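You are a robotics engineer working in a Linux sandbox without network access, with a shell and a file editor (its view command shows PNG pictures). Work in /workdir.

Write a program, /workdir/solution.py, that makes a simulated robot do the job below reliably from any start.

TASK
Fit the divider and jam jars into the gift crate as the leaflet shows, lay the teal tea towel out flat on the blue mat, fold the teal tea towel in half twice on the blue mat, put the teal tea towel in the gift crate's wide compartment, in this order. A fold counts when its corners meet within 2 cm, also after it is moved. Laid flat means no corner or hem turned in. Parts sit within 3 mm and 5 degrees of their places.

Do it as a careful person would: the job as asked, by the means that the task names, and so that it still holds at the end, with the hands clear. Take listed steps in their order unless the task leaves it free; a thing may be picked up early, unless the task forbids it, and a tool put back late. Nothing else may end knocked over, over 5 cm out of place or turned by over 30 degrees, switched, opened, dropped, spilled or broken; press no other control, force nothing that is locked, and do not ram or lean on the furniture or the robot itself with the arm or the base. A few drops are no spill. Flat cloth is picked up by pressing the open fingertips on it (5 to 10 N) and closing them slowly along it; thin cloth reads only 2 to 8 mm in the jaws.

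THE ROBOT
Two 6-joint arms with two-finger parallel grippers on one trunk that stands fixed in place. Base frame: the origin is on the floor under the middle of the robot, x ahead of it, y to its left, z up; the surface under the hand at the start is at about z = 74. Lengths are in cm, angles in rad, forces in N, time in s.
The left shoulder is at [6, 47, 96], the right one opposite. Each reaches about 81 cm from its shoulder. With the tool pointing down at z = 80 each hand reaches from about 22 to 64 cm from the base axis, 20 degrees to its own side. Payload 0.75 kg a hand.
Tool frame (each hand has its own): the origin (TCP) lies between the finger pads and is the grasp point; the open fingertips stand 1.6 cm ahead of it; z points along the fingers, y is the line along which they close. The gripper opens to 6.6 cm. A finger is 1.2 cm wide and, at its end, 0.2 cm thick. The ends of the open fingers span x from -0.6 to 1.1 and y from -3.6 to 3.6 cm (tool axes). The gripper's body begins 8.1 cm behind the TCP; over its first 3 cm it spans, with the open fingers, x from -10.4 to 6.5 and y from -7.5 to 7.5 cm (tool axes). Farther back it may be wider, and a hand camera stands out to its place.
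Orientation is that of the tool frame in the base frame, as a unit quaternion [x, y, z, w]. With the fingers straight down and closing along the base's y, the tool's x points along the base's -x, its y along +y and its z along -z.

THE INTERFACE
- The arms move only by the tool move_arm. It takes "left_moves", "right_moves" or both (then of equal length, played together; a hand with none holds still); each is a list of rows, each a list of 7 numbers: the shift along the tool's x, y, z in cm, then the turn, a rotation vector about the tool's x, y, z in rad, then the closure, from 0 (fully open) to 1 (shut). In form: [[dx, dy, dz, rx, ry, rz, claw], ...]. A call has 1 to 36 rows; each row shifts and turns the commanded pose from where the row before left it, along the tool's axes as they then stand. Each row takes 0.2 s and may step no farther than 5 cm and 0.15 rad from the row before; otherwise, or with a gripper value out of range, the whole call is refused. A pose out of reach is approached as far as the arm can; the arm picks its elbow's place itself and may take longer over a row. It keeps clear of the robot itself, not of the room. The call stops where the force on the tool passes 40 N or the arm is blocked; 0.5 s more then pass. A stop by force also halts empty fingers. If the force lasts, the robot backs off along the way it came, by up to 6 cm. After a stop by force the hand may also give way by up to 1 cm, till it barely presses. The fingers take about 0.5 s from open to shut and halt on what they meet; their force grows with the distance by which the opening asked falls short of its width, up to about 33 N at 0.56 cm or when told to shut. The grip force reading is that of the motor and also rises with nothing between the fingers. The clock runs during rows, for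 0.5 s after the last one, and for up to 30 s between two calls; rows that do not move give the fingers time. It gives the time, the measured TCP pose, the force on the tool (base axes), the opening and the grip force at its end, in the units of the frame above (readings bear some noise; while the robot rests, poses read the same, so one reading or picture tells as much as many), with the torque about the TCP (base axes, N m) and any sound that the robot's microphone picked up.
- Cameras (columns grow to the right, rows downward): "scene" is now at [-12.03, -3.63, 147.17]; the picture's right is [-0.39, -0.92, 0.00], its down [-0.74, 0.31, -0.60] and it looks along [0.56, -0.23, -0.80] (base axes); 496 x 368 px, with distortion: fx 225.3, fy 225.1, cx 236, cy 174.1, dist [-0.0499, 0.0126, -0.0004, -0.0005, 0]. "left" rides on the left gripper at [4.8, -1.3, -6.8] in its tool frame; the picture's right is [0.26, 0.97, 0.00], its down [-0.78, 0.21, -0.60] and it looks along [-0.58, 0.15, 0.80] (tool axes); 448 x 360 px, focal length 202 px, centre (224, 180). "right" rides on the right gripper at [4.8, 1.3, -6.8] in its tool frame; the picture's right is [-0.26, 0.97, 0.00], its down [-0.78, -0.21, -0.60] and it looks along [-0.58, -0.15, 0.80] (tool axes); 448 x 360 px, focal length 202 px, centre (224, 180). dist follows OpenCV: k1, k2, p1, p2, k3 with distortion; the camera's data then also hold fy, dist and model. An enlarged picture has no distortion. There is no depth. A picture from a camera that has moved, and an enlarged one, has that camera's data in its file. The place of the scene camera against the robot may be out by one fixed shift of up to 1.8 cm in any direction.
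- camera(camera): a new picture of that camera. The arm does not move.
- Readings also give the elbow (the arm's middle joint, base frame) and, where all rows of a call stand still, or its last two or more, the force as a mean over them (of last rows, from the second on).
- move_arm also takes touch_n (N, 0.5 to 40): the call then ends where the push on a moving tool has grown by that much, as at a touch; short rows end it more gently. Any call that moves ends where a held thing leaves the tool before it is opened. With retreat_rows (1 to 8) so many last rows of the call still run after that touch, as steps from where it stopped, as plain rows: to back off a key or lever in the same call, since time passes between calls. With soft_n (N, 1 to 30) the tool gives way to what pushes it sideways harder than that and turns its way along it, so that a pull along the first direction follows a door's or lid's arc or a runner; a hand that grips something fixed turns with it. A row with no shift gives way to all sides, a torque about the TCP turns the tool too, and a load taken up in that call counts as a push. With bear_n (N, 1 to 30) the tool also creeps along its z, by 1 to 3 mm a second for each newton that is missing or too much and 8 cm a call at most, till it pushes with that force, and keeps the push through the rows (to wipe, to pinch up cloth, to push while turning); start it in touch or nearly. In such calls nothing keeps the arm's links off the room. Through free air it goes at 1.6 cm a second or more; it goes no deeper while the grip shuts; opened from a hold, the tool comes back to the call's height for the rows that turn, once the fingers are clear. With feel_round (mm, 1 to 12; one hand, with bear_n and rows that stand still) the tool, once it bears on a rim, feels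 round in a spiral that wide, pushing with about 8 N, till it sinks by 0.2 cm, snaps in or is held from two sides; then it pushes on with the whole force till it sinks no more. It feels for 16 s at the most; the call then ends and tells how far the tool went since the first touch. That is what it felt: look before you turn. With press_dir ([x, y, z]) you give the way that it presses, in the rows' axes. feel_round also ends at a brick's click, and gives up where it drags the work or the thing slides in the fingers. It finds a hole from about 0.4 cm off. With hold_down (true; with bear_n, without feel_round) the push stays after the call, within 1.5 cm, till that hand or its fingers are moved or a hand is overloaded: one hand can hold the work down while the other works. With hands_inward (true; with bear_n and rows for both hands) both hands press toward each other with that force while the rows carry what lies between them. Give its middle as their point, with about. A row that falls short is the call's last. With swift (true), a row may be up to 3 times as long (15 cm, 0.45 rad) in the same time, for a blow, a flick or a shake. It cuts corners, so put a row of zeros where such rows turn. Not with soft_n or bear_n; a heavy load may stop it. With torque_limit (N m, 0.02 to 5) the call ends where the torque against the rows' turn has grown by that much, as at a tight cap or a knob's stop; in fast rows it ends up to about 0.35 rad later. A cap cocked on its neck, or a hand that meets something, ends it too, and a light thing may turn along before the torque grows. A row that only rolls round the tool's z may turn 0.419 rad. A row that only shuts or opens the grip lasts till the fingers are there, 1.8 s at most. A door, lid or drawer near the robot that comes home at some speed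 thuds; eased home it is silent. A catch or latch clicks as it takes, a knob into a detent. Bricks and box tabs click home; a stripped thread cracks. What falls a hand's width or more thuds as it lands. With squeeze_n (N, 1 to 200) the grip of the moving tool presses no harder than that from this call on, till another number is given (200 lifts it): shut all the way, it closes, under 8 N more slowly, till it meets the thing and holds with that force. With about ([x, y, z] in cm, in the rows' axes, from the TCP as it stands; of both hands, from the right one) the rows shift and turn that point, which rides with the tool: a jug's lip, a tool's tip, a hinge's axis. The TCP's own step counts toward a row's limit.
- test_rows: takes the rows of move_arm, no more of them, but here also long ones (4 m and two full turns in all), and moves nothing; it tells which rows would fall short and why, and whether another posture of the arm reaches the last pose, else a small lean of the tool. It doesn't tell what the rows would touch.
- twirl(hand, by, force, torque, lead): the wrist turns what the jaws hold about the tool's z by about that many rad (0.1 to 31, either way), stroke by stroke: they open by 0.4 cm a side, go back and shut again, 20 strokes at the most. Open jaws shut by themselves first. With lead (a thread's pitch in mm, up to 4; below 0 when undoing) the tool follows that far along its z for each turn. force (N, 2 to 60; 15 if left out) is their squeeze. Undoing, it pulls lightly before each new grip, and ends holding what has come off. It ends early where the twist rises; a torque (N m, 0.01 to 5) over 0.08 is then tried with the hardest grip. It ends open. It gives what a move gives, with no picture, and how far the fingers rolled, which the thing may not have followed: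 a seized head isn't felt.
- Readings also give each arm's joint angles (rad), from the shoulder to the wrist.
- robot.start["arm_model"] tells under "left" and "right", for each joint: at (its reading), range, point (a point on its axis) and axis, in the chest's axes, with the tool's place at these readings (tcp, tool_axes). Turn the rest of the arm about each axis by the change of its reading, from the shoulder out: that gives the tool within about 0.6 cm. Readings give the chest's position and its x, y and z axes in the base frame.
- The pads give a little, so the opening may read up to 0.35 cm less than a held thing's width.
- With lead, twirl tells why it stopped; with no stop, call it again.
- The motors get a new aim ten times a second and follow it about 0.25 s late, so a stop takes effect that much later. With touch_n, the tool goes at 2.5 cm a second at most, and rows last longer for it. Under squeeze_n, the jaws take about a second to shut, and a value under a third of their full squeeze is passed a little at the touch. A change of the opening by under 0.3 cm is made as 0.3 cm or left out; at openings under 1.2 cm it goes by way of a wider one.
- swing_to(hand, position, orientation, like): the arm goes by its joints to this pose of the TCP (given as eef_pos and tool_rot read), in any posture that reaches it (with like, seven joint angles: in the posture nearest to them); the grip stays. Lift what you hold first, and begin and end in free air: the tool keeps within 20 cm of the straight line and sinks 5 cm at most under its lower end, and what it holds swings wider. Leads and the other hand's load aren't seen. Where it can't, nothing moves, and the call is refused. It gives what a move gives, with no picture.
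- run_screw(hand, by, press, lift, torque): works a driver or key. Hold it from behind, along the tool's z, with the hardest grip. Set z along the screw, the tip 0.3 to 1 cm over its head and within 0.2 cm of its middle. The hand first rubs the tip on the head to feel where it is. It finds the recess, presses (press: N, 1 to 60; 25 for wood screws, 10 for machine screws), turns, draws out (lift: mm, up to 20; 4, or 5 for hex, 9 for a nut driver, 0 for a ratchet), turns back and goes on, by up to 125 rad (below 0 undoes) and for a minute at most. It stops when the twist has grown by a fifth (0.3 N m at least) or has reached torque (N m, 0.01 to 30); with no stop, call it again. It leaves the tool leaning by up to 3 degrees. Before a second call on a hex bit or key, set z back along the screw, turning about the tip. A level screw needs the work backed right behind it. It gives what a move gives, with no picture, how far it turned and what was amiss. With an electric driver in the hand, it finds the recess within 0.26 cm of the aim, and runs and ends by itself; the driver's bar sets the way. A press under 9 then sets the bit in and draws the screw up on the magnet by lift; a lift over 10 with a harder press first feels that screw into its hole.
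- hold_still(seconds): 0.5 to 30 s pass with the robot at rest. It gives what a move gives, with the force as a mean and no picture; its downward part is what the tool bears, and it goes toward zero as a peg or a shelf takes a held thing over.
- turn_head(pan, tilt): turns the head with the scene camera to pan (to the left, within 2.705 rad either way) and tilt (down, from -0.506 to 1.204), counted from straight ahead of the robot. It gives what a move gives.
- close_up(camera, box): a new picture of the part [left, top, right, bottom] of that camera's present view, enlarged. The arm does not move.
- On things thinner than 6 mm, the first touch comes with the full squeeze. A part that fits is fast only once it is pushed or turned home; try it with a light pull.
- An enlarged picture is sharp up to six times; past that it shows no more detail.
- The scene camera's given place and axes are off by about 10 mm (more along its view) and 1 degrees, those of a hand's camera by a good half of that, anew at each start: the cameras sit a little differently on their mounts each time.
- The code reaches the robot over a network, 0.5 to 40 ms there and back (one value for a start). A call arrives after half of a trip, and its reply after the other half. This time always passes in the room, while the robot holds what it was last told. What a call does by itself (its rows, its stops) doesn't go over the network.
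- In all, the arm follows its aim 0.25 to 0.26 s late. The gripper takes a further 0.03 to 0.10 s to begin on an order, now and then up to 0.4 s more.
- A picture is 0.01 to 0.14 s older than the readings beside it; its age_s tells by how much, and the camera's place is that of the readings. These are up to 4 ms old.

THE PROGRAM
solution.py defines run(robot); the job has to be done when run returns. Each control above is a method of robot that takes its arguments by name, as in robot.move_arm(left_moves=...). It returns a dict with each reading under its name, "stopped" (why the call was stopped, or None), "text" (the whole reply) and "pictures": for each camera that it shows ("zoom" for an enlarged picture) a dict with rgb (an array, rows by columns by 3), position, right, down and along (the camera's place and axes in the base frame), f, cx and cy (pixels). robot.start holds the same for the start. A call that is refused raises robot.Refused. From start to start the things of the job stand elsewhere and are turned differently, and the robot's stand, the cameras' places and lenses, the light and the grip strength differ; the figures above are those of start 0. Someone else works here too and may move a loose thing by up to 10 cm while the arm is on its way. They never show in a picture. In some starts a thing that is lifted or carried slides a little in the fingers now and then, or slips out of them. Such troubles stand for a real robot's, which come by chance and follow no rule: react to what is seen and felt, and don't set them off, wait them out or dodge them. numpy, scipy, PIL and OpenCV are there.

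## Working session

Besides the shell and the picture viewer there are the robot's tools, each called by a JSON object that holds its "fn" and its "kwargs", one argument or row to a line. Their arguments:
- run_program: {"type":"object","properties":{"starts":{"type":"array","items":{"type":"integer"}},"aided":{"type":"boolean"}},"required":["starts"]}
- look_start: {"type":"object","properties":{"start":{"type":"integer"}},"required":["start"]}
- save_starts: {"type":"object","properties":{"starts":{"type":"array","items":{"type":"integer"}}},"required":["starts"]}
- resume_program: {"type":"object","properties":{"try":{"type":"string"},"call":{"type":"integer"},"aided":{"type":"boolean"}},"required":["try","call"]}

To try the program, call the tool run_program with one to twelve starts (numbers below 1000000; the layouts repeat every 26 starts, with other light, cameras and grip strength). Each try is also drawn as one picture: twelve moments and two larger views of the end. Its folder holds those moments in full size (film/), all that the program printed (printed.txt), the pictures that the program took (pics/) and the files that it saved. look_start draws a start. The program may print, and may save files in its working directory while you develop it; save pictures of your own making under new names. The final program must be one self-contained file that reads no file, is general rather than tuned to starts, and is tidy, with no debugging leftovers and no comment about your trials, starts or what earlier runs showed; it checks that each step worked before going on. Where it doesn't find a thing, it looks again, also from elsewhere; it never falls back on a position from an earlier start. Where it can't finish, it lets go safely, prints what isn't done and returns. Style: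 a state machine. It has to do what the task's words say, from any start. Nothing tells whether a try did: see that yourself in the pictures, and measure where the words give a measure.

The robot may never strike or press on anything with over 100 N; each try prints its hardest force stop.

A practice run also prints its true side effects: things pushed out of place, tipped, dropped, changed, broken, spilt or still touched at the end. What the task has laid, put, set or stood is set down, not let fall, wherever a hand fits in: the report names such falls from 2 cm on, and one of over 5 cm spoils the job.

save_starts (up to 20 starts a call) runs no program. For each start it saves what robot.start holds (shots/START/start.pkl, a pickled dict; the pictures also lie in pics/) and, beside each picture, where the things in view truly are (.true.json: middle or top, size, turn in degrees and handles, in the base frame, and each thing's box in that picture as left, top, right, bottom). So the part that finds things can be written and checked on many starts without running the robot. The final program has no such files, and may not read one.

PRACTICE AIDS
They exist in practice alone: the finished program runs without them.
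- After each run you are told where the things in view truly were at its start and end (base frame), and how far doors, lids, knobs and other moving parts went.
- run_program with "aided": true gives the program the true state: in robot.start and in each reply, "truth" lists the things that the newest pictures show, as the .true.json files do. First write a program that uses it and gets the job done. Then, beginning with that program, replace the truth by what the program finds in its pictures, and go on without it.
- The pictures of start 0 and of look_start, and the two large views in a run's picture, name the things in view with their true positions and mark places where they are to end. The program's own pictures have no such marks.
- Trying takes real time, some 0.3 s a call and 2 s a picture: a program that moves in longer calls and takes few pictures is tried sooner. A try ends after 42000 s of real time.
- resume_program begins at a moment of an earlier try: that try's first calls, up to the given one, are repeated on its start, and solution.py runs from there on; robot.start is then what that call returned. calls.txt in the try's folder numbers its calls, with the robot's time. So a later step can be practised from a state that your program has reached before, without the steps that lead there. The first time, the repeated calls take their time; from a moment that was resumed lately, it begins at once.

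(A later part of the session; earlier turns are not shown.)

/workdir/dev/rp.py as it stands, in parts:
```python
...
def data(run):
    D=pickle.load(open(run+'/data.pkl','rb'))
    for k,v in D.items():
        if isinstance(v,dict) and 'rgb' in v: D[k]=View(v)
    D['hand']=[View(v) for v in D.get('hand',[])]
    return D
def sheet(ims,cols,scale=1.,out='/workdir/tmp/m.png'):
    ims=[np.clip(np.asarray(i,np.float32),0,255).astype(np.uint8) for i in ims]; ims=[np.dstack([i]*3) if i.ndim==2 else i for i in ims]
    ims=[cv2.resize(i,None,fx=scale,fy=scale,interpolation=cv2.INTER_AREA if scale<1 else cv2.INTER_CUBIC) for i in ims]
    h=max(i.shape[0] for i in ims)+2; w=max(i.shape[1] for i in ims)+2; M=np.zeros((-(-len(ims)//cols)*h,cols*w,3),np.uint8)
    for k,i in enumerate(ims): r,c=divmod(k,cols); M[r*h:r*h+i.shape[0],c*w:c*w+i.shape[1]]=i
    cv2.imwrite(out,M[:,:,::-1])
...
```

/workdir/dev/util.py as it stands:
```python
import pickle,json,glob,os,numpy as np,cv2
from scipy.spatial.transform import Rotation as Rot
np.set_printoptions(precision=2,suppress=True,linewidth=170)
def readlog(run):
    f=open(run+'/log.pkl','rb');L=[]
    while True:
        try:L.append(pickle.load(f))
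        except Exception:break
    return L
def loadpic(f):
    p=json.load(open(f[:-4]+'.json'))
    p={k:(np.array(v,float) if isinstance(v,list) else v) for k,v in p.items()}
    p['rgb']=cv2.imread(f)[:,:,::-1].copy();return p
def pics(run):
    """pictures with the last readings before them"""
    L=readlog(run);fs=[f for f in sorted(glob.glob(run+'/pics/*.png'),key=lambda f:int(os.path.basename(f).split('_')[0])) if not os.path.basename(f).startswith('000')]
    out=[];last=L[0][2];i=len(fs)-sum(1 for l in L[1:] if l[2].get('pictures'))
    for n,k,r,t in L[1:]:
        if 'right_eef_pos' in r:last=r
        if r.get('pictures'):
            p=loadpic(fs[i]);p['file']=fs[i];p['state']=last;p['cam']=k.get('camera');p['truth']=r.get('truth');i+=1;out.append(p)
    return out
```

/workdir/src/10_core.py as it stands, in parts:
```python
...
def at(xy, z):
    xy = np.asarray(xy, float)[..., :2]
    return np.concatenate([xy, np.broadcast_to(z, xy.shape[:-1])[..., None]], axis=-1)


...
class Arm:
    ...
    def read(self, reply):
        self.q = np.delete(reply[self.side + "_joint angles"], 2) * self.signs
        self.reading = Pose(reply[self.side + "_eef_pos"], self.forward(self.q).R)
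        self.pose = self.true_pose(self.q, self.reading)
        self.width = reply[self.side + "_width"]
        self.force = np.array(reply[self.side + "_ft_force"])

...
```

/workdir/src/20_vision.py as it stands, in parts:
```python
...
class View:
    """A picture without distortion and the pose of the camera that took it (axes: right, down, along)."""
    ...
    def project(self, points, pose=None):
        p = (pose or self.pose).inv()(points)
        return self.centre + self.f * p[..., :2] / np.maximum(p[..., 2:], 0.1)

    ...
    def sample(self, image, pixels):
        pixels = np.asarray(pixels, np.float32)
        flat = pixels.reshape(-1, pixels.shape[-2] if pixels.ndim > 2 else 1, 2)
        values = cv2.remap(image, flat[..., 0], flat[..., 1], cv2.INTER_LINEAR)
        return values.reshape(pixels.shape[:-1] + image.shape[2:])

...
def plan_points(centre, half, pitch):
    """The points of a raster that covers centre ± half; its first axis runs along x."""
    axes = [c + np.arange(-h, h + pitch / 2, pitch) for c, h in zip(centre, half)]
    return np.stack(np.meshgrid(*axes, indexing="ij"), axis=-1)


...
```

```bash
cd /workdir && cat dev/cl.py
```

```text
perp=across
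class X:
    def __init__(s,robot):
        s.r=_Log(robot); s.b=Rig(s.r); s.L,s.R=s.b.arms
        s.L.offsets=np.radians([-0.42,0.06,-0.12,1.51,0.02,1.34]); s.L.base=np.array([-.05,-.08,-.08])
        s.R.offsets=np.radians([-0.02,0.08,-0.07,-0.2,1.18,2.02]); s.R.base=np.array([.36,.09,-.07]); s.b.note(s.b.reply)
        for a in s.b.arms: a.claw=claw_for(a.width) if a.width>1 else 1.; s.b.jump(a,a.pose)
    def home(s): s.b.park()
    def T(s,box=[160,100,330,230]):
        s.r.close_up(camera='scene',box=box); s.t=s.r.thing('towel'); s.c=np.array(s.t['own_corners']); return s.c
    def hand(s,a): s.r.close_up(camera=a.side,box=[84,20,364,244])
def cc(s,tag='',box=[160,100,330,230]):
    s.T(box); t=s.t; print(s.r.n,tag,'w',s.L.width,s.R.width,'top',t['top_z'],t['lies_open'],s.c.tolist()); return s.c[:,:2]
def tool(arm,tip,yaw,level=True,extra=(0,0)):
    P=arm.reach(np.array(tip,float),yaw,np.array(extra),level)
    if P is None: print('unreachable',arm.side,tip,yaw); raise Retry
    return P
def hover(s,arm,P,opening,h=.9):
    b=s.b; far=dist(arm.pose.p,P.p)>10
    b.go(arm,*([P.shifted([0,0,8])] if far else []),P.shifted([0,0,3]),opening=opening)
    b.go(arm,P.shifted([0,0,h]),step=1); return arm.pose.p-P.p
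def cpinch(s,arm,C,d,yaw,w=4,inset=1.4,force=5,travel=None,roll=.015,n=12,lift=2):
    travel=w if travel is None else travel
    G=C+d*(inset+travel); Q=tool(arm,at(G,74.1),yaw,extra=d*roll)
    yo=Q.R[:,1]*np.sign(Q.R[:,1]@at(d,0))
    P=Q.shifted(at(-d*travel,0)+yo*w/2); e=hover(s,arm,P,w)
    k=np.r_[np.zeros(7),np.arange(1,n+1)/n,1,1]
    st=s.b.press(arm,force,[at(Q.p-P.p,0)*t for t in k],w*(1-k)); e1=arm.pose.p-Q.p
    s.b.jump(arm,Q.shifted([0,0,lift])); print(' pinch',arm.side,arm.width,e,e1,arm.pose.p-Q.p,st or '')
    if arm.width<.1: raise Retry
    return G
def smooth(s,arm,out,w=4.5,force=3,n=12,up=5):
    k=np.r_[np.zeros(5),np.arange(1,n+1)/n,1]; p0=arm.pose
    st=s.b.press(arm,force,[at(out,0)*w/2*t for t in k],w*k); e=arm.pose.p-p0.p-at(out,0)*w/2
    s.b.jump(arm,arm.pose.shifted([0,0,up])); print(' smooth',arm.side,e,st or '')
def pair(s,keys,span,ya,step=2.5):
    """keys: (x,y,h,angle of the line R->L); ya: tool yaws relative to that line"""
    ro={a:[tool(a,at(np.array([x,y])+sg*span/2*along(t),74.1+h),t+ya[a],level=h<3) for x,y,h,t in keys] for a,sg in((s.L,1),(s.R,-1))}
    st=s.b.move(ro,step=step)
    if st: print('STOP',st[:100])
def release(s,outs,w=5,n=8,up=5):
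    b=s.b; k=np.arange(1,n+1)/n
    b.send({a:a.rows([a.command.shifted(at(o,0)*w/2*t) for t in k],[claw_for(w*t) for t in k]) for a,o in outs.items()})
    b.move({a:[a.pose.shifted(at(o*.5,1.5)),a.pose.shifted(at(o*.5,up))] for a,o in outs.items()},step=1)
def pair(s,keys,span,ya,step=2.5,lean=.7):
    """keys: (x,y,h,angle of the line R->L,hang 0..1)"""
    ro={a:[tool(a,at(np.array([x,y])+sg*span/2*along(t),74.1+h),t+ya[a]*(1-u),level=h<3,extra=-sg*along(t)*lean*u) for x,y,h,t,u in keys] for a,sg in((s.L,1),(s.R,-1))}
    st=s.b.move(ro,step=step)
    if st: print('STOP',st[:100])
def gather(s,arm,xy,yaw,w=5,force=5,n=14,lift=0,shift=(0,0),w1=0):
    """xy: where the lowest edge of the fingertips bears"""
    Q=tool(arm,at(xy,74.1),yaw); ex=Q.R[:,0]; lo=np.interp(ex[2],[-.06,.06],[1.1,-.6])
    Q=tool(arm,at(xy,74.1)-ex*lo,yaw); e=hover(s,arm,Q,w)
    k=np.r_[np.zeros(7),np.arange(1,n+1)/n,1,1]
    st=s.b.press(arm,force,[at(shift,0)*t for t in k],w+(w1-w)*k); e1=arm.pose.p-Q.p
    s.b.jump(arm,arm.pose.shifted([0,0,1.2+lift])); print(' gather',arm.side,arm.width,e,e1,round(ex[2],2),st or '')
    return Q
def pr(s,keys,span,step=2.5,**o):
    """keys: (x,y,h,angle of the line R->L,roll: tips trail toward -x of the pair, inward lean)"""
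    ro={}
    for a,sg in((s.L,1),(s.R,-1)):
        ro[a]=[tool(a,at(np.array([x,y])+sg*span/2*along(t),74.1+h),t+s.ya[a],level=True,extra=perp(along(t))*roll) for x,y,h,t,roll in keys]
    st=s.b.move(ro,step=step,**o)
    if st: print('STOP',st[:100])
def slip_off(s,arms,out,w=2.5,n=5):
    """open with the lower finger staying put, then draw the fingers off"""
    b=s.b; k=np.arange(1,n+1)/n; rows={}
    for a in arms:
        y=a.command.R[:,1]; y=y*np.sign(y@at(-out,1)); rows[a]=a.rows([a.command.shifted(y*w/2*t) for t in k],[claw_for(w*t) for t in k])
    b.send(rows)
    b.move({a:[a.pose.shifted(at(out*2.5,.8)),a.pose.shifted(at(out*4,3)),a.pose.shifted(at(out*4,8))] for a in arms},step=1)
def midfold(x,far,near,pf,pn,w,Y,xh,half,W=[150,20,370,220],ff=5,fn=5):
    L,R=x.L,x.R; b=x.b; d=unit(pf-pn); yaw=heading(d); c0=x.T()[:,:2]; u=perp(d)
    gather(x,far,pf,yaw,w,ff); c=x.T()[:,:2]; x.hand(far); print('  along',(c-c0)@u,'across',(c-c0)@d)
    x.adj(c,c0) if hasattr(x,'adj') else 0
    gather(x,near,pn,yaw,w,fn); c=x.T()[:,:2]; x.hand(near); print('  along',(c-c0)@u,'across',(c-c0)@d)
    t=heading(L.tip-R.tip); x.ya={a:wrap(yaw-t) for a in (L,R)}; span=dist(L.tip[:2],R.tip[:2])+.3; mid=(L.tip+R.tip)[:2]/2; H=np.pi/2; h=half-w/2
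    print('span',span)
    pr(x,[(*mid,h*.5,t,0),(*(mid*.7+.3*np.array([xh,Y])),h+2,.8*t+.2*H,0),(xh,Y,h+3,H,0),(xh-5,Y,h+2,H,0)],span); cc(x,'hang',W)
    pr(x,[(xh-3,Y,h,H,0),(xh+4,Y,h-4,H,.1),(xh+h*.6,Y,h*.5,H,.3),(xh+h-2,Y,3,H,.5),(xh+h,Y,.8,H,.5)],span,step=1.5); cc(x,'down')
    slip_off(x,(L,R),along(0)); x.home(); return cc(x,'rel')
def solo(x,a,keys,yaw,step=2.5,**o):
    """keys: (xy,h,lean vector)"""
    st=x.b.go(a,*[tool(a,at(np.array(p,float),74.1+h),yaw,level=False,extra=np.array(l,float)) for p,h,l in keys],step=step,**o)
    if st: print('STOP',st[:100])
def profile(L,slack=10,roll=.5):
    """(distance before the end, height, roll)"""
    T=L-2+slack
    return [(T,L+1,0),(T-slack,L-2,.1*roll),((L-2)*.5,(L-2)*.5+.3,.6*roll),(2,2.5,roll),(0,.8,roll)]
def gaps(c):
    return [round(dist(c[i],c[j]),1) for i,j in((0,1),(2,3),(0,3),(1,2),(0,2),(1,3))]
def fold1(x,inset=1.5,w=5,xe=49,Y=-7,W=[150,20,370,220]):
    b=x.b; L,R=b.arms
    c=cc(x); pl=(c[0]+c[1])/2; pr_=(c[2]+c[3])/2; d=unit(pl-pr_); t=heading(d); u=perp(d)
    gather(x,R,pr_+inset*d,t,w,5); c1=x.T()[:,:2]; x.hand(R); print('  moved',(c1-c)@u,(c1-c)@d)
    pl=(c1[0]+c1[1])/2
    gather(x,L,pl-inset*d,t-np.pi,w,5); c1=x.T()[:,:2]; x.hand(L); print('  moved',(c1-c)@u,(c1-c)@d)
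    t=heading(L.tip-R.tip); x.ya={R:0,L:-np.pi}; span=dist(L.tip[:2],R.tip[:2])+.3; mid=(L.tip+R.tip)[:2]/2; H=np.pi/2; h=14.5
    P=profile(h)
    pr(x,[(*mid,h*.5,t,0),(*mid,h+3,t,0),(xe-P[0][0],Y,h+3,H,0)],span); cc(x,'hang',W)
    pr(x,[(xe-s,Y,z,H,r) for s,z,r in P],span,step=1.5); cc(x,'down')
    slip_off(x,(L,R),along(0)); x.home(); c=cc(x,'rel'); print(gaps(c)); return c
def fold2(x,inset=4.5,w=5,force=7,pre=None,lay=-np.pi/2,end=(42,-18),W=[150,20,370,220],slack=10):
    b=x.b; L,R=b.arms
    c=cc(x); hem=c.mean(0); u=unit(c[0]+c[1]-c[2]-c[3]); d=-perp(u); yaw=heading(d); m=hem+inset*d
    if pre:
        gather(x,R,hem+pre*d,yaw,w,force); c1=x.T()[:,:2]; print('  moved',(c1-c)@u,(c1-c)@d)
        x.hand(R); b.grip([R],w,4); b.go(R,R.pose.shifted([0,0,4])); cc(x,"pre")
    gather(x,R,m,yaw,w,force); c1=x.T()[:,:2]; x.hand(R); print('  moved',(c1-c)@u,(c1-c)@d)
    Z=(0,0); v=along(lay); P=profile(20.5,slack); end=np.array(end,float)
    solo(x,R,[(m,8,Z)],yaw,1.5); cc(x,'8',W)
    y2=lay+np.pi/2
    solo(x,R,[(m,24,Z)],yaw,1.5); solo(x,R,[(end-v*P[0][0],24,Z)],y2); cc(x,'24',W)
    solo(x,R,[(end-v*s,z,-v*r) for s,z,r in P],y2,1.5); cc(x,'down')
    slip_off(x,(R,),v); x.home(); c=cc(x,'rel'); print(gaps(c)); return c
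def variant():
    p='/workdir/tmp/variant'; n=int(open(p).read()); open(p,'w').write(str(n+1)); print('VARIANT',n); return n
def strip_frame(c):
    hem=c.mean(0); u=unit(c[0]+c[1]-c[2]-c[3]); return hem,u,-perp(u)
def hang_lay(x,m,yaw,lay=-np.pi/2,end=(40,-22),slack=10,L=20.5,W=[150,20,370,220]):
    R=x.R; Z=(0,0); v=along(lay); P=profile(L,slack); end=np.array(end,float); y2=lay+np.pi/2
    solo(x,R,[(m,24,Z)],yaw,1.5); solo(x,R,[(end-v*P[0][0],24,Z)],y2); cc(x,'24',W)
    solo(x,R,[(end-v*s,z,-v*r) for s,z,r in P],y2,1.5)
    slip_off(x,(R,),v); x.home(); c=cc(x,'rel'); print(gaps(c)); return c
def lower_pose(arm,xy,v,yaw,roll,w,h=0.):
    """tool whose outer (lower) fingertip is at xy, h above the mat, leaning toward v"""
    P=tool(arm,at(xy,74.1+h),yaw,level=True,extra=v*roll); y=P.R[:,1]*np.sign(P.R[:,1]@at(v,1))
    P=tool(arm,at(xy,74.1+h)+y*w/2,yaw,level=True,extra=v*roll)
    low=min(0,P.R[2,0]*1.1,-P.R[2,0]*.6)
    return P.shifted([0,0,-low+.2*np.sin(roll)]),y
def scoop(x,arm,E,v,yaw,roll=.6,w=5,depth=2.,force=2,back=1.5,trace=None,n=8):
    b=x.b; P,y=lower_pose(arm,E-v*back,v,yaw,roll,w); e=hover(x,arm,P,w,.7)
    path=[np.zeros(3)]*5+[at(v*(back+depth)*t,0) for t in np.arange(1,n+1)/n]
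    if trace is not None:
        m=int(np.linalg.norm(trace)/.6); path+=[path[-1]+at(trace*t,0) for t in np.arange(1,m+1)/m]
    st=b.press(arm,force,path,[w]*len(path)); e1=arm.pose.p-P.p-path[-1]; x.hand(arm)
    k=np.arange(1,7)/6
    b.send({arm:arm.rows([arm.command.shifted(-y*w/2*t+UP*.25) for t in k]+[arm.command.shifted(-y*w/2+UP*.25)]*2,[claw_for(w*(1-t)) for t in k]+[1,1])})
    b.jump(arm,arm.pose.shifted([0,0,1.5])); print(' scoop',arm.side,arm.width,e,e1,st or '')
def hang_lay(x,m,yaw,lay=-np.pi/2,end=(40,-25),slack=5,L=20.5,drag=12,hd=1.5,roll=.6,W=[150,20,370,220]):
    R=x.R; Z=(0,0); v=along(lay); P=profile(L,slack,roll); end=np.array(end,float); y2=lay+np.pi/2; e0=end-v*drag
    solo(x,R,[(m,L+3.5,Z)],yaw,1.5); solo(x,R,[(e0-v*P[0][0],L+3.5,Z)],y2); cc(x,'24',W)
    solo(x,R,[(e0-v*s,max(z,hd),-v*r) for s,z,r in P],y2,1.5); print(gaps(cc(x,'down')))
    solo(x,R,[(end,hd,-v*roll),(end,.8,-v*roll)],y2,1.5); print(gaps(cc(x,'dragged')))
    slip_off(x,(R,),v); x.home(); c=cc(x,'rel'); print(gaps(c)); return c
class Bar:
    def __init__(s,x,stretch=.2):
        s.x=x; L,R=x.L,x.R; s.t=heading(L.tip-R.tip); s.mid=(L.tip+R.tip)/2; F=Pose(s.mid,rot_z(s.t)); s.rel={}
        for a,sg in((L,1),(R,-1)):
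            P=F.inv()@a.pose; s.rel[a]=P.shifted([sg*stretch/2,0,-(a.tip[2]-s.mid[2])])
    def go(s,keys,step=2.5):
        """keys: (xy,h,angle,roll: tips toward the left of R->L)"""
        ro={a:[Pose(at(np.array(p,float),74.1+h),rot_z(t)@turn([r,0,0]))@P for p,h,t,r in keys] for a,P in s.rel.items()}
        m={a.side:[round(a.margin(P),2) for P in r] for a,r in ro.items()}
        if min(min(v) for v in m.values())<0: print('margins',m); raise Retry
        st=s.x.b.move(ro,step=step)
        if st: print('STOP',st[:100])
def gather(s,arm,xy,yaw,w=5,force=5,n=14,lift=0,shift=(0,0),w1=0,extra=(0,0),h=.9):
    """xy: where the lowest edge of the fingertips bears"""
    Q=tool(arm,at(xy,74.1),yaw,extra=extra); ex=Q.R[:,0]; lo=np.interp(ex[2],[-.06,.06],[1.1,-.6])
    Q=tool(arm,at(xy,74.1)-ex*lo,yaw,extra=extra); e=hover(s,arm,Q,w,h)
    k=np.r_[np.zeros(7),np.arange(1,n+1)/n,1,1]
    st=s.b.press(arm,force,[at(shift,0)*t for t in k],w+(w1-w)*k); e1=arm.pose.p-Q.p
    s.b.jump(arm,arm.pose.shifted([0,0,1.2+lift])); print(' gather',arm.side,arm.width,e,e1,round(ex[2],2),st or '')
    return Q
def fold2(x,ic=14.5,ih=2,lift=2,W=[150,20,370,220]):
    b=x.b; L,R=b.arms
    c=x.T()[:,:2]; hem,u,d=strip_frame(c); yaw=heading(d)
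    def g(a,p,w,f,**k):
        gather(x,a,p,yaw,w,f,**k); c1=x.T()[:,:2]; print('  moved',(c1-c)@u,(c1-c)@d)
        if 'w1' in k: b.go(a,a.pose.shifted([0,0,4]))
    g(R,hem+ic*d,6.6,3,w1=2.); g(R,hem+ic*d,6.6,2,lift=lift); x.hand(R)
    P=tool(L,at(hem+ih*d,80),yaw,extra=d*.5); b.go(L,P.shifted(at(u*22,8)),P.shifted(at(u*12,0)),P,opening=6.6)
    g(L,hem+ih*d,6.6,2,extra=d*.5); x.hand(L)
    if min(L.width,R.width)<.28: return
    return fold2b(x)
def fold2b(x,W=[150,20,370,220],H=2.1):
    b=x.b; L,R=b.arms
    B=Bar(x); t=B.t; t=H+wrap(t-H); m=B.mid[:2]; h=18.5; P=profile(h,5); e=np.array([33,-10.]); v=along(H-np.pi/2)
    B.go([(m,10,t,0),((34,-6),h+3,t,0),((33,-6),h+3,(t+H)/2,-.1),((38,-7),h+3,H,-.3),(e+v*P[0][0],h+2,H,-.5)]); cc(x,'hang',W)
    B.go([(e+v*s,z,H,-.3-.2*s/P[0][0]) for s,z,r in P],1.5); print(gaps(cc(x,'down')))
    slip_off(x,(L,R),-v); b.move({a:[a.pose.shifted([0,sg*12,4])] for a,sg in((L,1),(R,-1))}); x.home(); c=cc(x,'rel'); print(gaps(c)); return c
def epinch(s,arm,E,d,yaw,w=5,deep=3,force=3,roll=.03,n=12,lift=1.5):
    """E: point on the edge, d: inward; the inner finger stays `deep` inside while the outer one sweeps in"""
    Q=tool(arm,at(E+d*deep,74.1),yaw,extra=d*roll); yo=Q.R[:,1]*np.sign(Q.R[:,1]@at(d,0))
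    P=Q.shifted(at(-d*w,0)+yo*w/2); e=hover(s,arm,P,w)
    k=np.r_[np.zeros(7),np.arange(1,n+1)/n,1,1]
    st=s.b.press(arm,force,[at(Q.p-P.p,0)*t for t in k],w*(1-k)); e1=arm.pose.p-Q.p
    s.b.jump(arm,Q.shifted([0,0,lift])); print(' pinch',arm.side,arm.width,e,e1,st or '')
    return E+d*deep
def flip(x,kind,W=[150,20,370,220],yf=-22):
    b=x.b; L,R=b.arms; Z=(0,0)
    c=cc(x); hem,u,d=strip_frame(c); C=(c[2]+c[3])/2
    if kind=='diag': din=unit(u+d); G=epinch(x,R,C,din,heading(din)-np.pi/2,w=5,deep=3.5); off=(2.5,2.5)
    else: G=epinch(x,R,C+d*kind[0],u,heading(d),w=5,deep=kind[1]); off=(kind[1],kind[0])
    yaw=R.yaw; cc(x,'held'); x.hand(R)
    solo(x,R,[(G+u*1,8,Z),((G[0],yf),23,Z)],yaw,1.5); c=cc(x,'up',W)
    T=(c[0]+c[1])/2; F=np.array([G[0],yf]); u=unit(T+off[1]*d-F); d=-perp(u); T=T+off[1]*d-off[0]*u
    if kind=='diag': yaw=heading(unit(d-u))+np.pi/2
    solo(x,R,[(F+u*2,20,Z),((F+T)/2,13,-u*.15),(T-u*2,4,-u*.3),(T,1.2,-u*.3)],yaw,1.5); print(gaps(cc(x,'down'))); x.hand(R)
    slip_off(x,(R,),u); x.home(); c=cc(x,'rel'); print(gaps(c)); return c
def epinch(s,arm,E,d,yaw,w=5,deep=3,force=5,dh=.35,n=14,lift=1.5,wmin=1.5):
    """E: point on the edge, d: inward; the inner finger stays `deep` inside, dh above the outer one, which sweeps in"""
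    def pose(o):
        r=np.arcsin(dh/max(o,wmin)); return tool(arm,at(E+d*(deep-o/2*np.cos(r)),74.1+o/2*np.sin(r)),yaw,extra=d*r)
    P=pose(w); e=hover(s,arm,P,w); ws=w*(1-np.r_[np.zeros(7),np.arange(1,n+1)/n,1,1]); c0=arm.command
    cm=[Pose(c0.p+Q.p-P.p,Q.R@P.R.T@c0.R) for Q in map(pose,ws)]
    st=s.b.send({arm:arm.rows(cm,[claw_for(o) for o in ws])},bear_n=force,press_dir=(c0.R.T@-UP).tolist()); Q=pose(0); e1=arm.pose.p-Q.p
    s.b.jump(arm,Q.shifted([0,0,lift])); print(' pinch',arm.side,arm.width,e,e1,st or '')
    return E+d*deep
def flip(x,inset=3.5,deep=3,W=[150,20,370,220],yf=-24,hh=22):
    b=x.b; L,R=b.arms; Z=(0,0)
    c=cc(x); hem,u,d=strip_frame(c); C=(c[2]+c[3])/2
    G=epinch(x,R,C+d*inset,u,heading(d),w=deep+2,deep=deep,force=8,dh=.35)
    yaw=R.yaw
    solo(x,R,[(G+u*1,8,Z),((G[0],yf),hh,Z)],yaw,1.5); c=cc(x,'up',W)
    T=(c[0]+c[1])/2; F=np.array([G[0],yf]); u=unit(T+inset*d-F); d=-perp(u); T=T+inset*d-deep*u; yaw=heading(d)
    solo(x,R,[(F+u*2,hh-3,Z),((F+T)/2,hh*.55,-u*.15)],yaw,1.5); cc(x,'mid',W)
    solo(x,R,[(T-u*2,4,-u*.3),(T,1.2,-u*.5)],yaw,1.5); print(gaps(cc(x,'down'))); x.hand(R)
    slip_off(x,(R,),u); x.home(); c=cc(x,'rel'); print(gaps(c)); return c
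def flip(x,inset=3.5,deep=3,force=3,dh=.35,W=[150,20,370,220],yf=14,hh=22):
    b=x.b; L,R=b.arms; Z=(0,0)
    c=cc(x); hem,u,d=strip_frame(c); C=(c[0]+c[1])/2; u=-u
    G=epinch(x,L,C+d*inset,u,heading(d),w=deep+2,deep=deep,force=force,dh=dh); x.hand(L)
    yaw=L.yaw
    solo(x,L,[(G+u*1,8,Z),((G[0],yf),hh,Z)],yaw,1.5); c=cc(x,'up',W)
    T=(c[2]+c[3])/2; F=np.array([G[0],yf]); u=unit(T+inset*d-F); d=perp(u); T=T+inset*d-deep*u; yaw=heading(d)
    solo(x,L,[(F+u*2,hh-3,Z),((F+T)/2,hh*.55,-u*.15)],yaw,1.5); cc(x,'mid',W)
    solo(x,L,[(T-u*2,4,-u*.15),(T,1.2,-u*.2)],yaw,1.5); print(gaps(cc(x,'down'))); x.hand(L)
    slip_off(x,(L,),u); x.home(); c=cc(x,'rel'); print(gaps(c)); return c
def lowflip(x,inset=7,hh=5,deep=3,force=3,dh=.35,W=[130,80,350,245],drag=22):
    b=x.b; L,R=b.arms; Z=(0,0)
    c=cc(x); hem,u,d=strip_frame(c); C=(c[0]+c[1])/2; u=-u
    G=epinch(x,L,C+d*inset,u,heading(d),w=deep+2,deep=deep,force=force,dh=dh)
    yaw=L.yaw; F=G-u*drag
    solo(x,L,[(F,1.5,Z)],yaw,2.5); c=cc(x,'dragged',W)
    T=(c[2]+c[3])/2; u=unit(T+inset*d-F); d=perp(u); T=T+inset*d-deep*u; yaw=heading(d)
    solo(x,L,[(F+u*1.5,hh*.7,-u*.2),(F+u*5,hh,-u*.5),(F+u*10,hh,-u*.5)],yaw,1.5); cc(x,'turned',W)
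    solo(x,L,[((F+T)/2,hh,-u*.5)],yaw,1.5); cc(x,'mid',W)
    solo(x,L,[(T-u*3,hh*.7,-u*.3),(T,1.2,-u*.3)],yaw,1.5); print(gaps(cc(x,'down'))); x.hand(L)
    slip_off(x,(L,),u); x.home(); c=cc(x,'rel'); print(gaps(c)); return c
def lowflip(x,inset=7,hh=5,deep=3,force=3,dh=.35,W=[130,80,350,245],drag=24,lip=2.2,h2=None):
    b=x.b; L,R=b.arms; Z=(0,0); h2=h2 or hh
    c=x.T()[:,:2]; hem,u,d=strip_frame(c); C=(c[0]+c[1])/2; u=-u
    G=epinch(x,L,C+d*inset,u,heading(d),w=deep+2,deep=deep,force=force,dh=dh)
    yaw=L.yaw; F=G-u*drag
    solo(x,L,[(F,1.5,Z)],yaw,2.5); c=x.T()[:,:2]
    T=(c[2]+c[3])/2; u=unit(T+inset*d-F); d=perp(u); T=T+inset*d-lip*u; yaw=heading(d)
    solo(x,L,[(F+u*1.5,hh*.7,-u*.2),(F+u*5,hh,-u*.5),(F+u*15,hh,-u*.5),(T-u*10,h2,-u*.4),(T-u*2,h2,-u*.3)],yaw,1.5)
    for i in range(5):
        c=x.T()[:,:2]; T=(c[2]+c[3])/2+inset*d-lip*u; rest=(T-L.tip[:2])@u; print('  rest',round(rest,1),x.c.tolist())
        if rest<1.3: break
        solo(x,L,[(T-u*.8,h2,-u*.3)],yaw,1)
    solo(x,L,[(T,1.2,-u*.3)],yaw,1); print(gaps(cc(x,'down'))); x.hand(L)
    slip_off(x,(L,),u); x.home(); c=cc(x,'rel'); print(gaps(c)); return c,u
def carry(x,u,inset=7,deep=3,dh=.7,roll=1.2,W=[130,80,350,245]):
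    b=x.b; R=x.R; Z=(0,0); c=x.T()[:,:2]; d=perp(u); C=c.mean(0); C=C+u*((c-C)@u).max()
    G=epinch(x,R,C+d*inset,-u,heading(d),w=deep+2,deep=deep,force=3,dh=dh); x.hand(R); yaw=R.yaw
    solo(x,R,[(G,4,Z),(G-u*3,12,u*roll*.4),(G-u*8,24,u*roll*.5)],yaw,1.5); print(gaps(cc(x,'hang',[150,20,370,220]))); x.hand(R)
    v=along(-.3); E=np.array([52,-14.]); y2=heading(perp(v))
    solo(x,R,[(E-v*22,24,v*roll)],y2,2.5); print(gaps(cc(x,'hang',[150,20,370,220])))
    solo(x,R,[(E-v*20,19,v*roll),(E-v*16,16,v*roll*.8),(E-v*8,10,v*roll*.4),(E-v*2,3,Z),(E,1.2,Z)],y2,1.5); print(gaps(cc(x,'down')))
    slip_off(x,(R,),v); x.home(); c=cc(x,'rel'); print(gaps(c)); return c
def carry2(x,R,off=0,deep=3,dh=.7,force=3,roll=0,W=[130,80,350,245],drag=2):
    b=x.b; Z=(0,0); c=cc(x); u=np.array([0,-1.]); d=perp(u); C=c.mean(0)
    G=epinch(x,R,C+d*16.7-u*(11-off),-d,heading(-u) if R is x.R else heading(u),w=deep+2.5,deep=deep,force=force,dh=dh); x.hand(R); yaw=R.yaw; print(gaps(cc(x,'held')))
    solo(x,R,[(G,3,Z),(G-d*3,10,Z),(G-d*8,18,Z)],yaw,1.5); print(gaps(cc(x,'hang',[150,20,370,220]))); x.hand(R)
    v=along(.6); E=np.array([50,8.]); y2=yaw+.6; L=16.5-deep
    solo(x,R,[(E-v*(L+drag),18,Z)],y2,2.5)
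    solo(x,R,[(E-v*(L+drag),L+1,Z),(E-v*(L-1+drag*.5),L-2.5,Z),(E-v*(L*.5+drag*.5),L*.5,-v*roll*.5),(E-v*2,2.5,-v*roll),(E,1.2,-v*roll)],y2,1.5); print(gaps(cc(x,'down')))
    slip_off(x,(R,),v); x.home(); c=cc(x,'rel'); print(gaps(c)); return c
```

```bash
cd /workdir && cat > tmp/v1.py <<'EOF'
exec(open('/workdir/dev/rp.py').read())
ims=[]
for s in range(12):
    D=data(f'runs/076_start{s}')
    if s==0: print(D.keys(), D['towel'].rgb.shape, D['towel'].f, [t for t in D['truth'] if 'towel' in t['name']] if 'truth' in D else '')
    ims.append(D['towel'].rgb)
sheet(ims,3,0.85)
EOF
python3 tmp/v1.py; ls runs | tail -5; ls shots | wc -l
```

```text
091_start2
091_start209
091_start3
091_start4
091_start5
46Traceback (most recent call last):
  File "/workdir/tmp/v1.py", line 5, in <module>
    if s==0: print(D.keys(), D['towel'].rgb.shape, D['towel'].f, [t for t in D['truth'] if 'towel' in t['name']] if 'truth' in D else '')
                                                                                                      ~^^^^^^^^
TypeError: string indices must be integers, not 'str'
```

View /workdir/tmp/m.png

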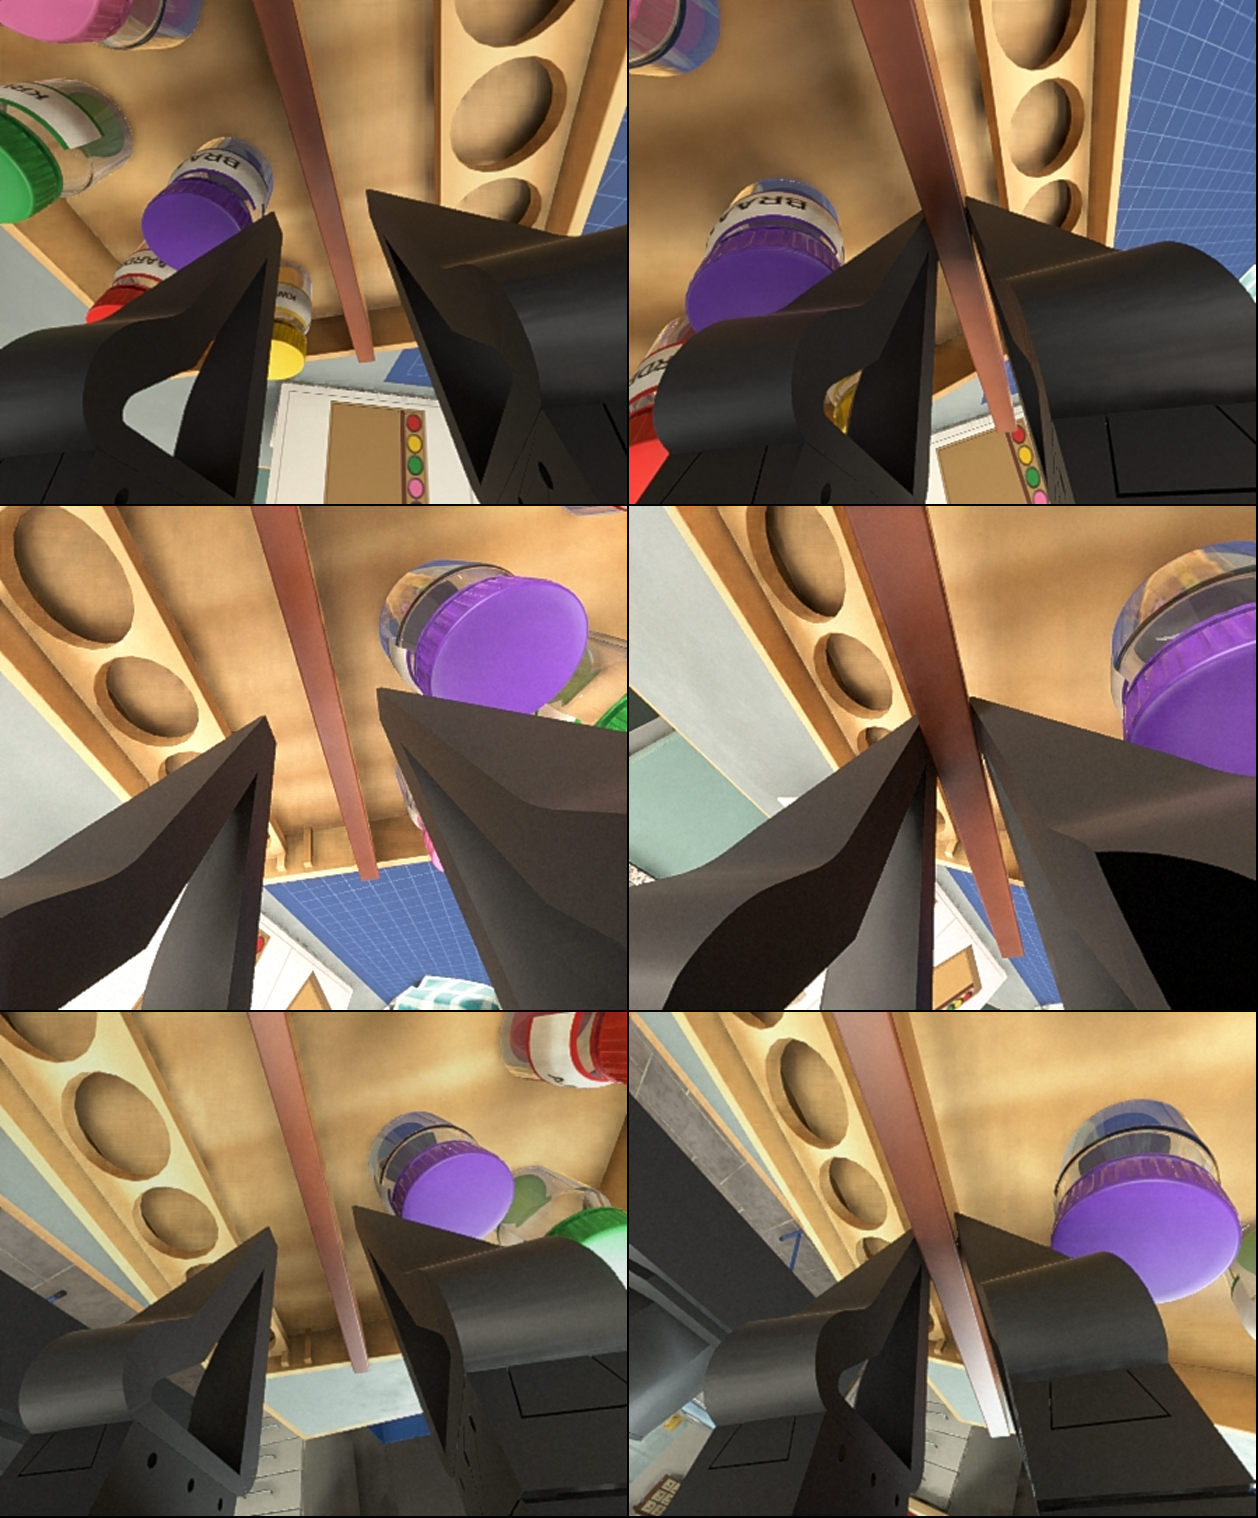

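```bash
cd /workdir && cat > tmp/v1.py <<'EOF'
exec(open('/workdir/dev/rp.py').read())
ims=[]
for s in range(12):
    D=data(f'runs/076_start{s}')
    if s==0: print(D.keys(), D['towel'].rgb.shape, D['towel'].f, str(D['truth'])[:1500])
    ims.append(D['towel'].rgb)
sheet(ims,3,0.85)
EOF
python3 tmp/v1.py
```

```text
dict_keys(['n', 'mat', 'scene', 'cal', 'all', 'truth', 'shift', 'crate', 'towel', 'hand']) (369, 496, 3) 775.4 {'crate divider': {'name': 'crate divider', 'centre': [51.5, -46.5, 77.0], 'size': [1.2, 26.8, 4.8], 'yaw': 170.0, 'tilt': 0, 'foot_top_z': [74.6, 79.4]}, 'strawberry jam jar': {'name': 'strawberry jam jar', 'centre': [39.1, -49.0, 78.0], 'size': [4.6, 4.6, 6.8], 'yaw': 170.0, 'tilt': 0, 'foot_top_z': [74.6, 81.4]}, 'quince jam jar': {'name': 'quince jam jar', 'centre': [44.8, -54.3, 78.0], 'size': [4.6, 4.6, 6.8], 'yaw': 170.0, 'tilt': 0, 'foot_top_z': [74.6, 81.4]}, 'gooseberry jam jar': {'name': 'gooseberry jam jar', 'centre': [40.6, -40.1, 78.0], 'size': [4.6, 4.6, 6.8], 'yaw': 170.0, 'tilt': 0, 'foot_top_z': [74.6, 81.4]}, 'rhubarb jam jar': {'name': 'rhubarb jam jar', 'centre': [47.7, -37.0, 78.0], 'size': [4.6, 4.6, 6.8], 'yaw': 170.0, 'tilt': 0, 'foot_top_z': [74.6, 81.4]}, 'blackberry jam jar': {'name': 'blackberry jam jar', 'centre': [46.2, -45.6, 78.0], 'size': [4.6, 4.6, 6.8], 'yaw': 170.0, 'tilt': 0, 'foot_top_z': [74.6, 81.4]}, 'teal tea towel': {'name': 'teal tea towel', 'centre': [45.3, 19.8, 75.5], 'corners': [[25.1, 19.1, 75.4], [27.9, 12.3, 75.8], [56.1, 5.2, 74.1], [67.8, 21.8, 74.1]], 'top_z': 79.4, 'own_corners': [[56.1, 5.2, 74.1], [66.2, 19.0, 74.1], [25.9, 18.1, 74.1], [34.6, 8.8, 74.1]], 'lies_open': 0.37}, 'blue mat': {'name': 'blue mat', 'top': [45.0, -7.0, 74.0], 'size': [52.0, 42.0], 'yaw': -90.0}, 'gift crate': {'name':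 'gift crate', 'centre': [49.0, -46.1, 76.1], 'size': [29.5, 28.4, 4.2], 'yaw': 170.0, 'tilt': 0, 'foot_top_z': [74.0, 78.2]}}
```

View /workdir/tmp/m.png

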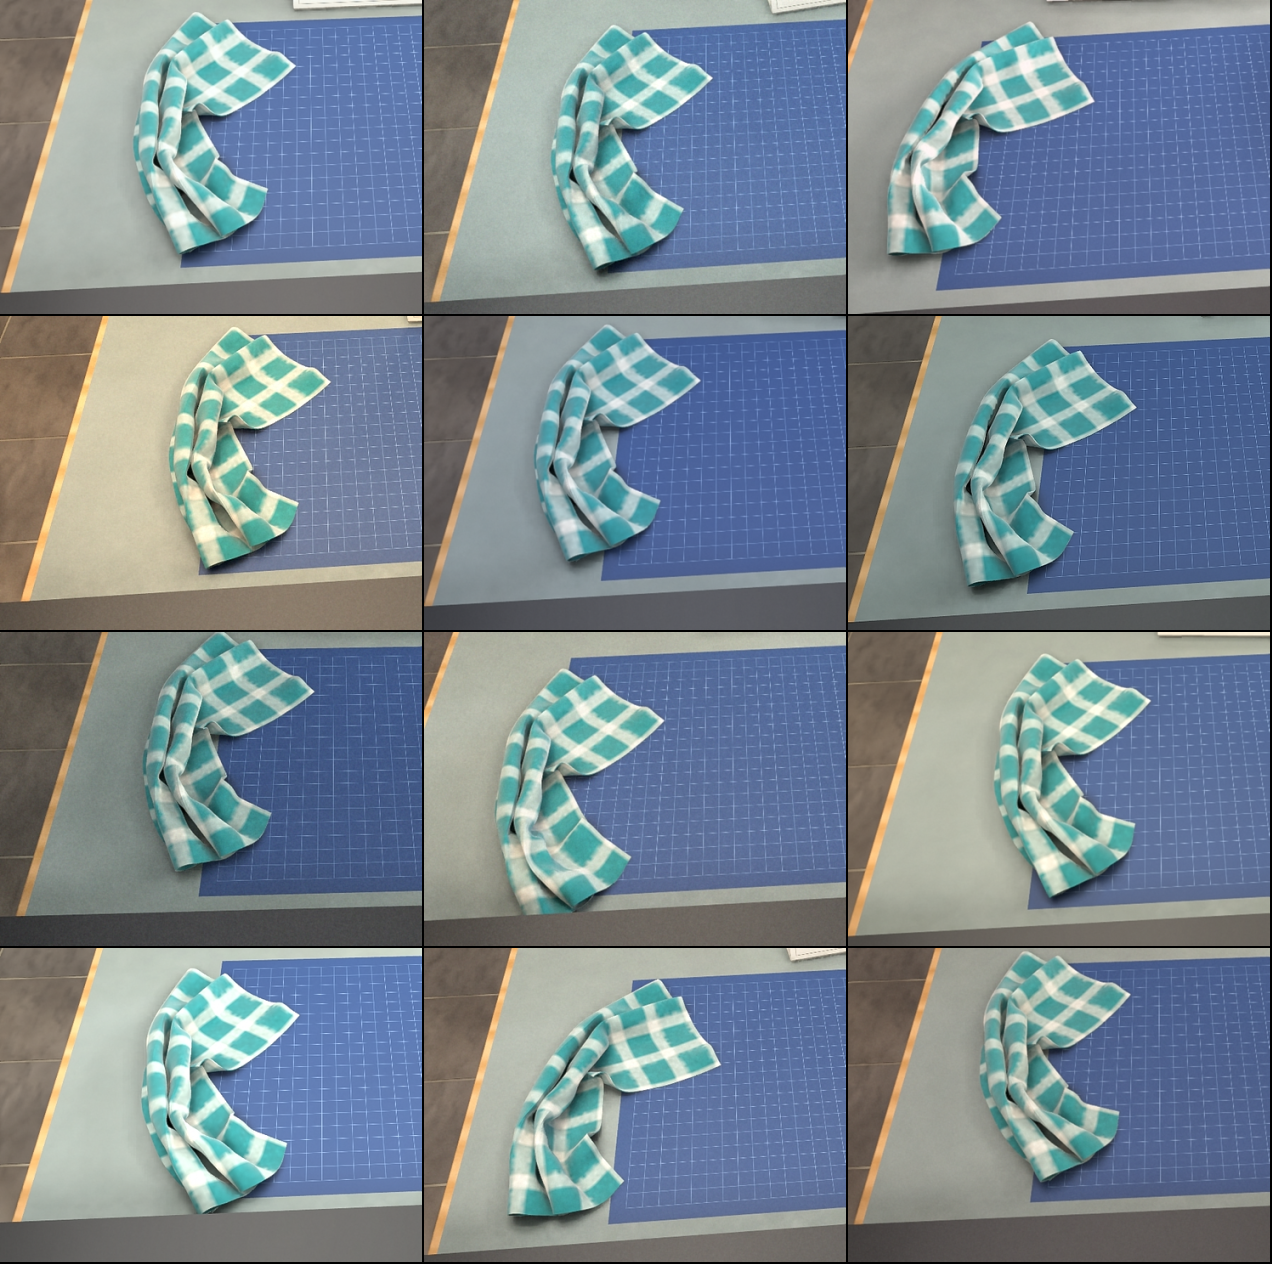

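```bash
cd /workdir && ls runs/011_start0/pics | tail -8; tail -5 runs/011_start0/calls.txt | cut -c1-200; cat dev/e1[0-2].py | head -80
```

```text
083_zoom.json
083_zoom.png
086_zoom.json
086_zoom.png
088_zoom.json
088_zoom.png
092_zoom.json
092_zoom.png
71 99.2 s move_arm
72 99.2 s close_up
73 100.9 s move_arm
74 104.5 s move_arm
75 104.5 s close_up
def run(robot):
    x=X(robot); b=x.b; L,R=b.arms
    for a in b.arms: b.zero(a)
    x.scene()
    x.snap(); c=x.c[:,:2]
    u=-unit(c[0]+c[1]-c[2]-c[3]); n=np.array([-u[1],u[0]]); e=(c[0]+c[1])/2+7.5*n
    x.sweep(L,e,-u,heading(n),inside=3.5,roll=.15,lift=4)
    P=lambda X,y,z: reach(L,[X,y,z],0)
    b.go(L,P(44,14,84),P(40,18,94),P(38,22,98),step=2); x.snap('up')
    c=x.c[:,:2]; e=(c[2]+c[3])/2
    u=unit(L.pose.p[:2]-[7.5,0]-e); print(e,u)
    X0=e[0]+7.5
    b.go(L,P(X0,e[1]+18,96),P(X0,e[1]+9,90),P(X0,e[1]+3,82),step=2); x.snap('over'); x.r.camera(camera='left')
    b.go(L,P(X0,e[1]+1.5,76),step=1); x.snap('down');x.r.camera(camera='left'); x.zoom([X0,e[1]+10,75],35)
    b.grip([L],4,count=3); x.r.camera(camera='left')
    b.go(L,L.pose.shifted([0,-2,4]),step=1)
    x.home(); x.snap('released'); x.zoom([X0,e[1]+10,75],35)
    c=x.c[:,:2]; e=c.mean(0)+[7.5,0]
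    x.sweep(R,e,[0,-1],0,inside=3.5,roll=.15,lift=4)
    b.go(R,x.held.shifted([0,2,12]),step=1.5); x.zoom(at(e,80),35)
    b.go(R,x.held.shifted([0,0,28]),step=1.5); x.snap('hang')
    P=lambda X,y,z: reach(R,[X,y,z],0)
    b.go(R,P(45,0,100),P(45,0,96),P(45,-6,90),P(45,-18,78),P(45,-20,76),step=1.5); x.snap('laid')
    b.grip([R],3,count=3); x.home(); x.snap('released'); x.zoom([45,-10,75],35)
def run(robot):
    x=X(robot); b=x.b; L,R=b.arms
    for a in b.arms: b.zero(a)
    x.scene()
    for k,(mode,force,count,roll) in enumerate((('p',10,25,0),('p',3,25,0),('p',18,25,0),('s',8,25,.1),('s',8,25,0))):
        m=np.array([44,-16+5*k])
        if mode=='p': x.pinch(R,m,0,opening=6.6,force=force,count=count,lift=2,pic=False); H=reach(R,at(m,74.2),0)
        else: x.sweep(R,m,[0,-1],0,inside=3.3,opening=6.6,force=force,count=count,roll=roll,lift=2,pic=0); H=x.held
        x.zoom(at(m-[4,0],76),18)
        b.go(R,H.shifted([0,0,7]),step=1.5); x.zoom(at(m-[4,0],77),18); x.r.camera(camera='right')
        b.go(R,H.shifted([0,0,1]),step=1); b.grip([R],6.6,count=3); b.go(R,H.shifted([0,0,10]))
    x.snap()
def run(robot):
    x=X(robot); b=x.b; L,R=b.arms
    for a in b.arms: b.zero(a)
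    x.scene()
    for k in (dict(roll=.15,opening=6,gap=2.5,close_at=3.5),dict(roll=.3,opening=6,gap=1.5,close_at=3.5),dict(roll=.5,opening=3,gap=1.5,slide=4.5,close_at=3),dict(roll=.3,opening=3,gap=1.5,slide=3,close_at=3)):
        x.snap(); c=x.c[:,:2]
        u=-unit(c[0]+c[1]-c[2]-c[3]); n=np.array([-u[1],u[0]]); e=(c[0]+c[1])/2+4*n
        x.scoop(L,e,-u,heading(n),watch=5,**k)
        b.go(L,x.held.shifted(at(u*4,12)),step=1.5); x.zoom(at(e,80),30)
        b.go(L,x.held.shifted([0,0,4]),x.held.shifted([0,1,1]),step=1); b.grip([L],5,count=3); b.go(L,x.held.shifted([0,4,3]),x.held.shifted([0,4,10]))
    x.snap()
```

```bash
cd /workdir && cat > tmp/v1.py <<'EOF'
exec(open('/workdir/dev/rp.py').read())
L=readlog('runs/011_start0'); 
fs=sorted(glob.glob('runs/011_start0/pics/*.png')); print(fs[-12:])
t=[t for t in L[-1][2]['truth'] if 'towel' in t['name']][0]; print(t)
v=View(loadpic(fs[-1]))
c=np.array(t['own_corners'])
pts=plan_points(c.mean(0)[:2],(22,28),0.05)
top=v.sample(v.rgb,v.project(at(pts,74.1)))[::-1,::-1]
sheet([top],1,1)
EOF
python3 tmp/v1.py; grep -l "lift 36\|36" dev/e[0-9].py; cat dev/e9.py | head -40
```

```text
['runs/011_start0/pics/062_left.png', 'runs/011_start0/pics/064_zoom.png', 'runs/011_start0/pics/065_zoom.png', 'runs/011_start0/pics/071_right.png', 'runs/011_start0/pics/074_right.png', 'runs/011_start0/pics/076_right.png', 'runs/011_start0/pics/078_zoom.png', 'runs/011_start0/pics/081_zoom.png', 'runs/011_start0/pics/083_zoom.png', 'runs/011_start0/pics/086_zoom.png', 'runs/011_start0/pics/088_zoom.png', 'runs/011_start0/pics/092_zoom.png']
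{'name': 'teal tea towel', 'centre': [46.2, -7.0, 74.1], 'corners': [[61.3, 15.4, 74.6], [28.1, 14.5, 74.1], [31.8, -30.2, 74.1], [64.8, -28.2, 74.1]], 'top_z': 75.4, 'own_corners': [[61.3, 15.4, 74.6], [28.1, 14.5, 74.1], [31.8, -30.2, 74.1], [64.8, -28.2, 74.1]], 'lies_open': 0.98}
dev/e2.py
dev/e6.py
dev/e7.py
def run(robot):
    x=X(robot); b=x.b; L,R=b.arms
    for a in b.arms: b.zero(a)
    x.scene()
    for inside,roll in((3.5,.1),(4,.1),(3,.2),(4,.2),(4,0)):
        x.snap(); c=x.c[:,:2]
        u=-unit(c[0]+c[1]-c[2]-c[3]); n=np.array([-u[1],u[0]]); e=(c[0]+c[1])/2+7.5*n
        x.sweep(L,e,-u,heading(n),inside=inside,roll=roll,lift=4); 
        b.go(L,x.held.shifted(at(u*4,12)),step=1.5); x.zoom(at(e,80),30)
        b.go(L,x.held.shifted([0,0,4]),x.held.shifted([0,1,1]),step=1); b.grip([L],5,count=3); b.go(L,x.held.shifted([0,0,10]))
    x.snap()
```

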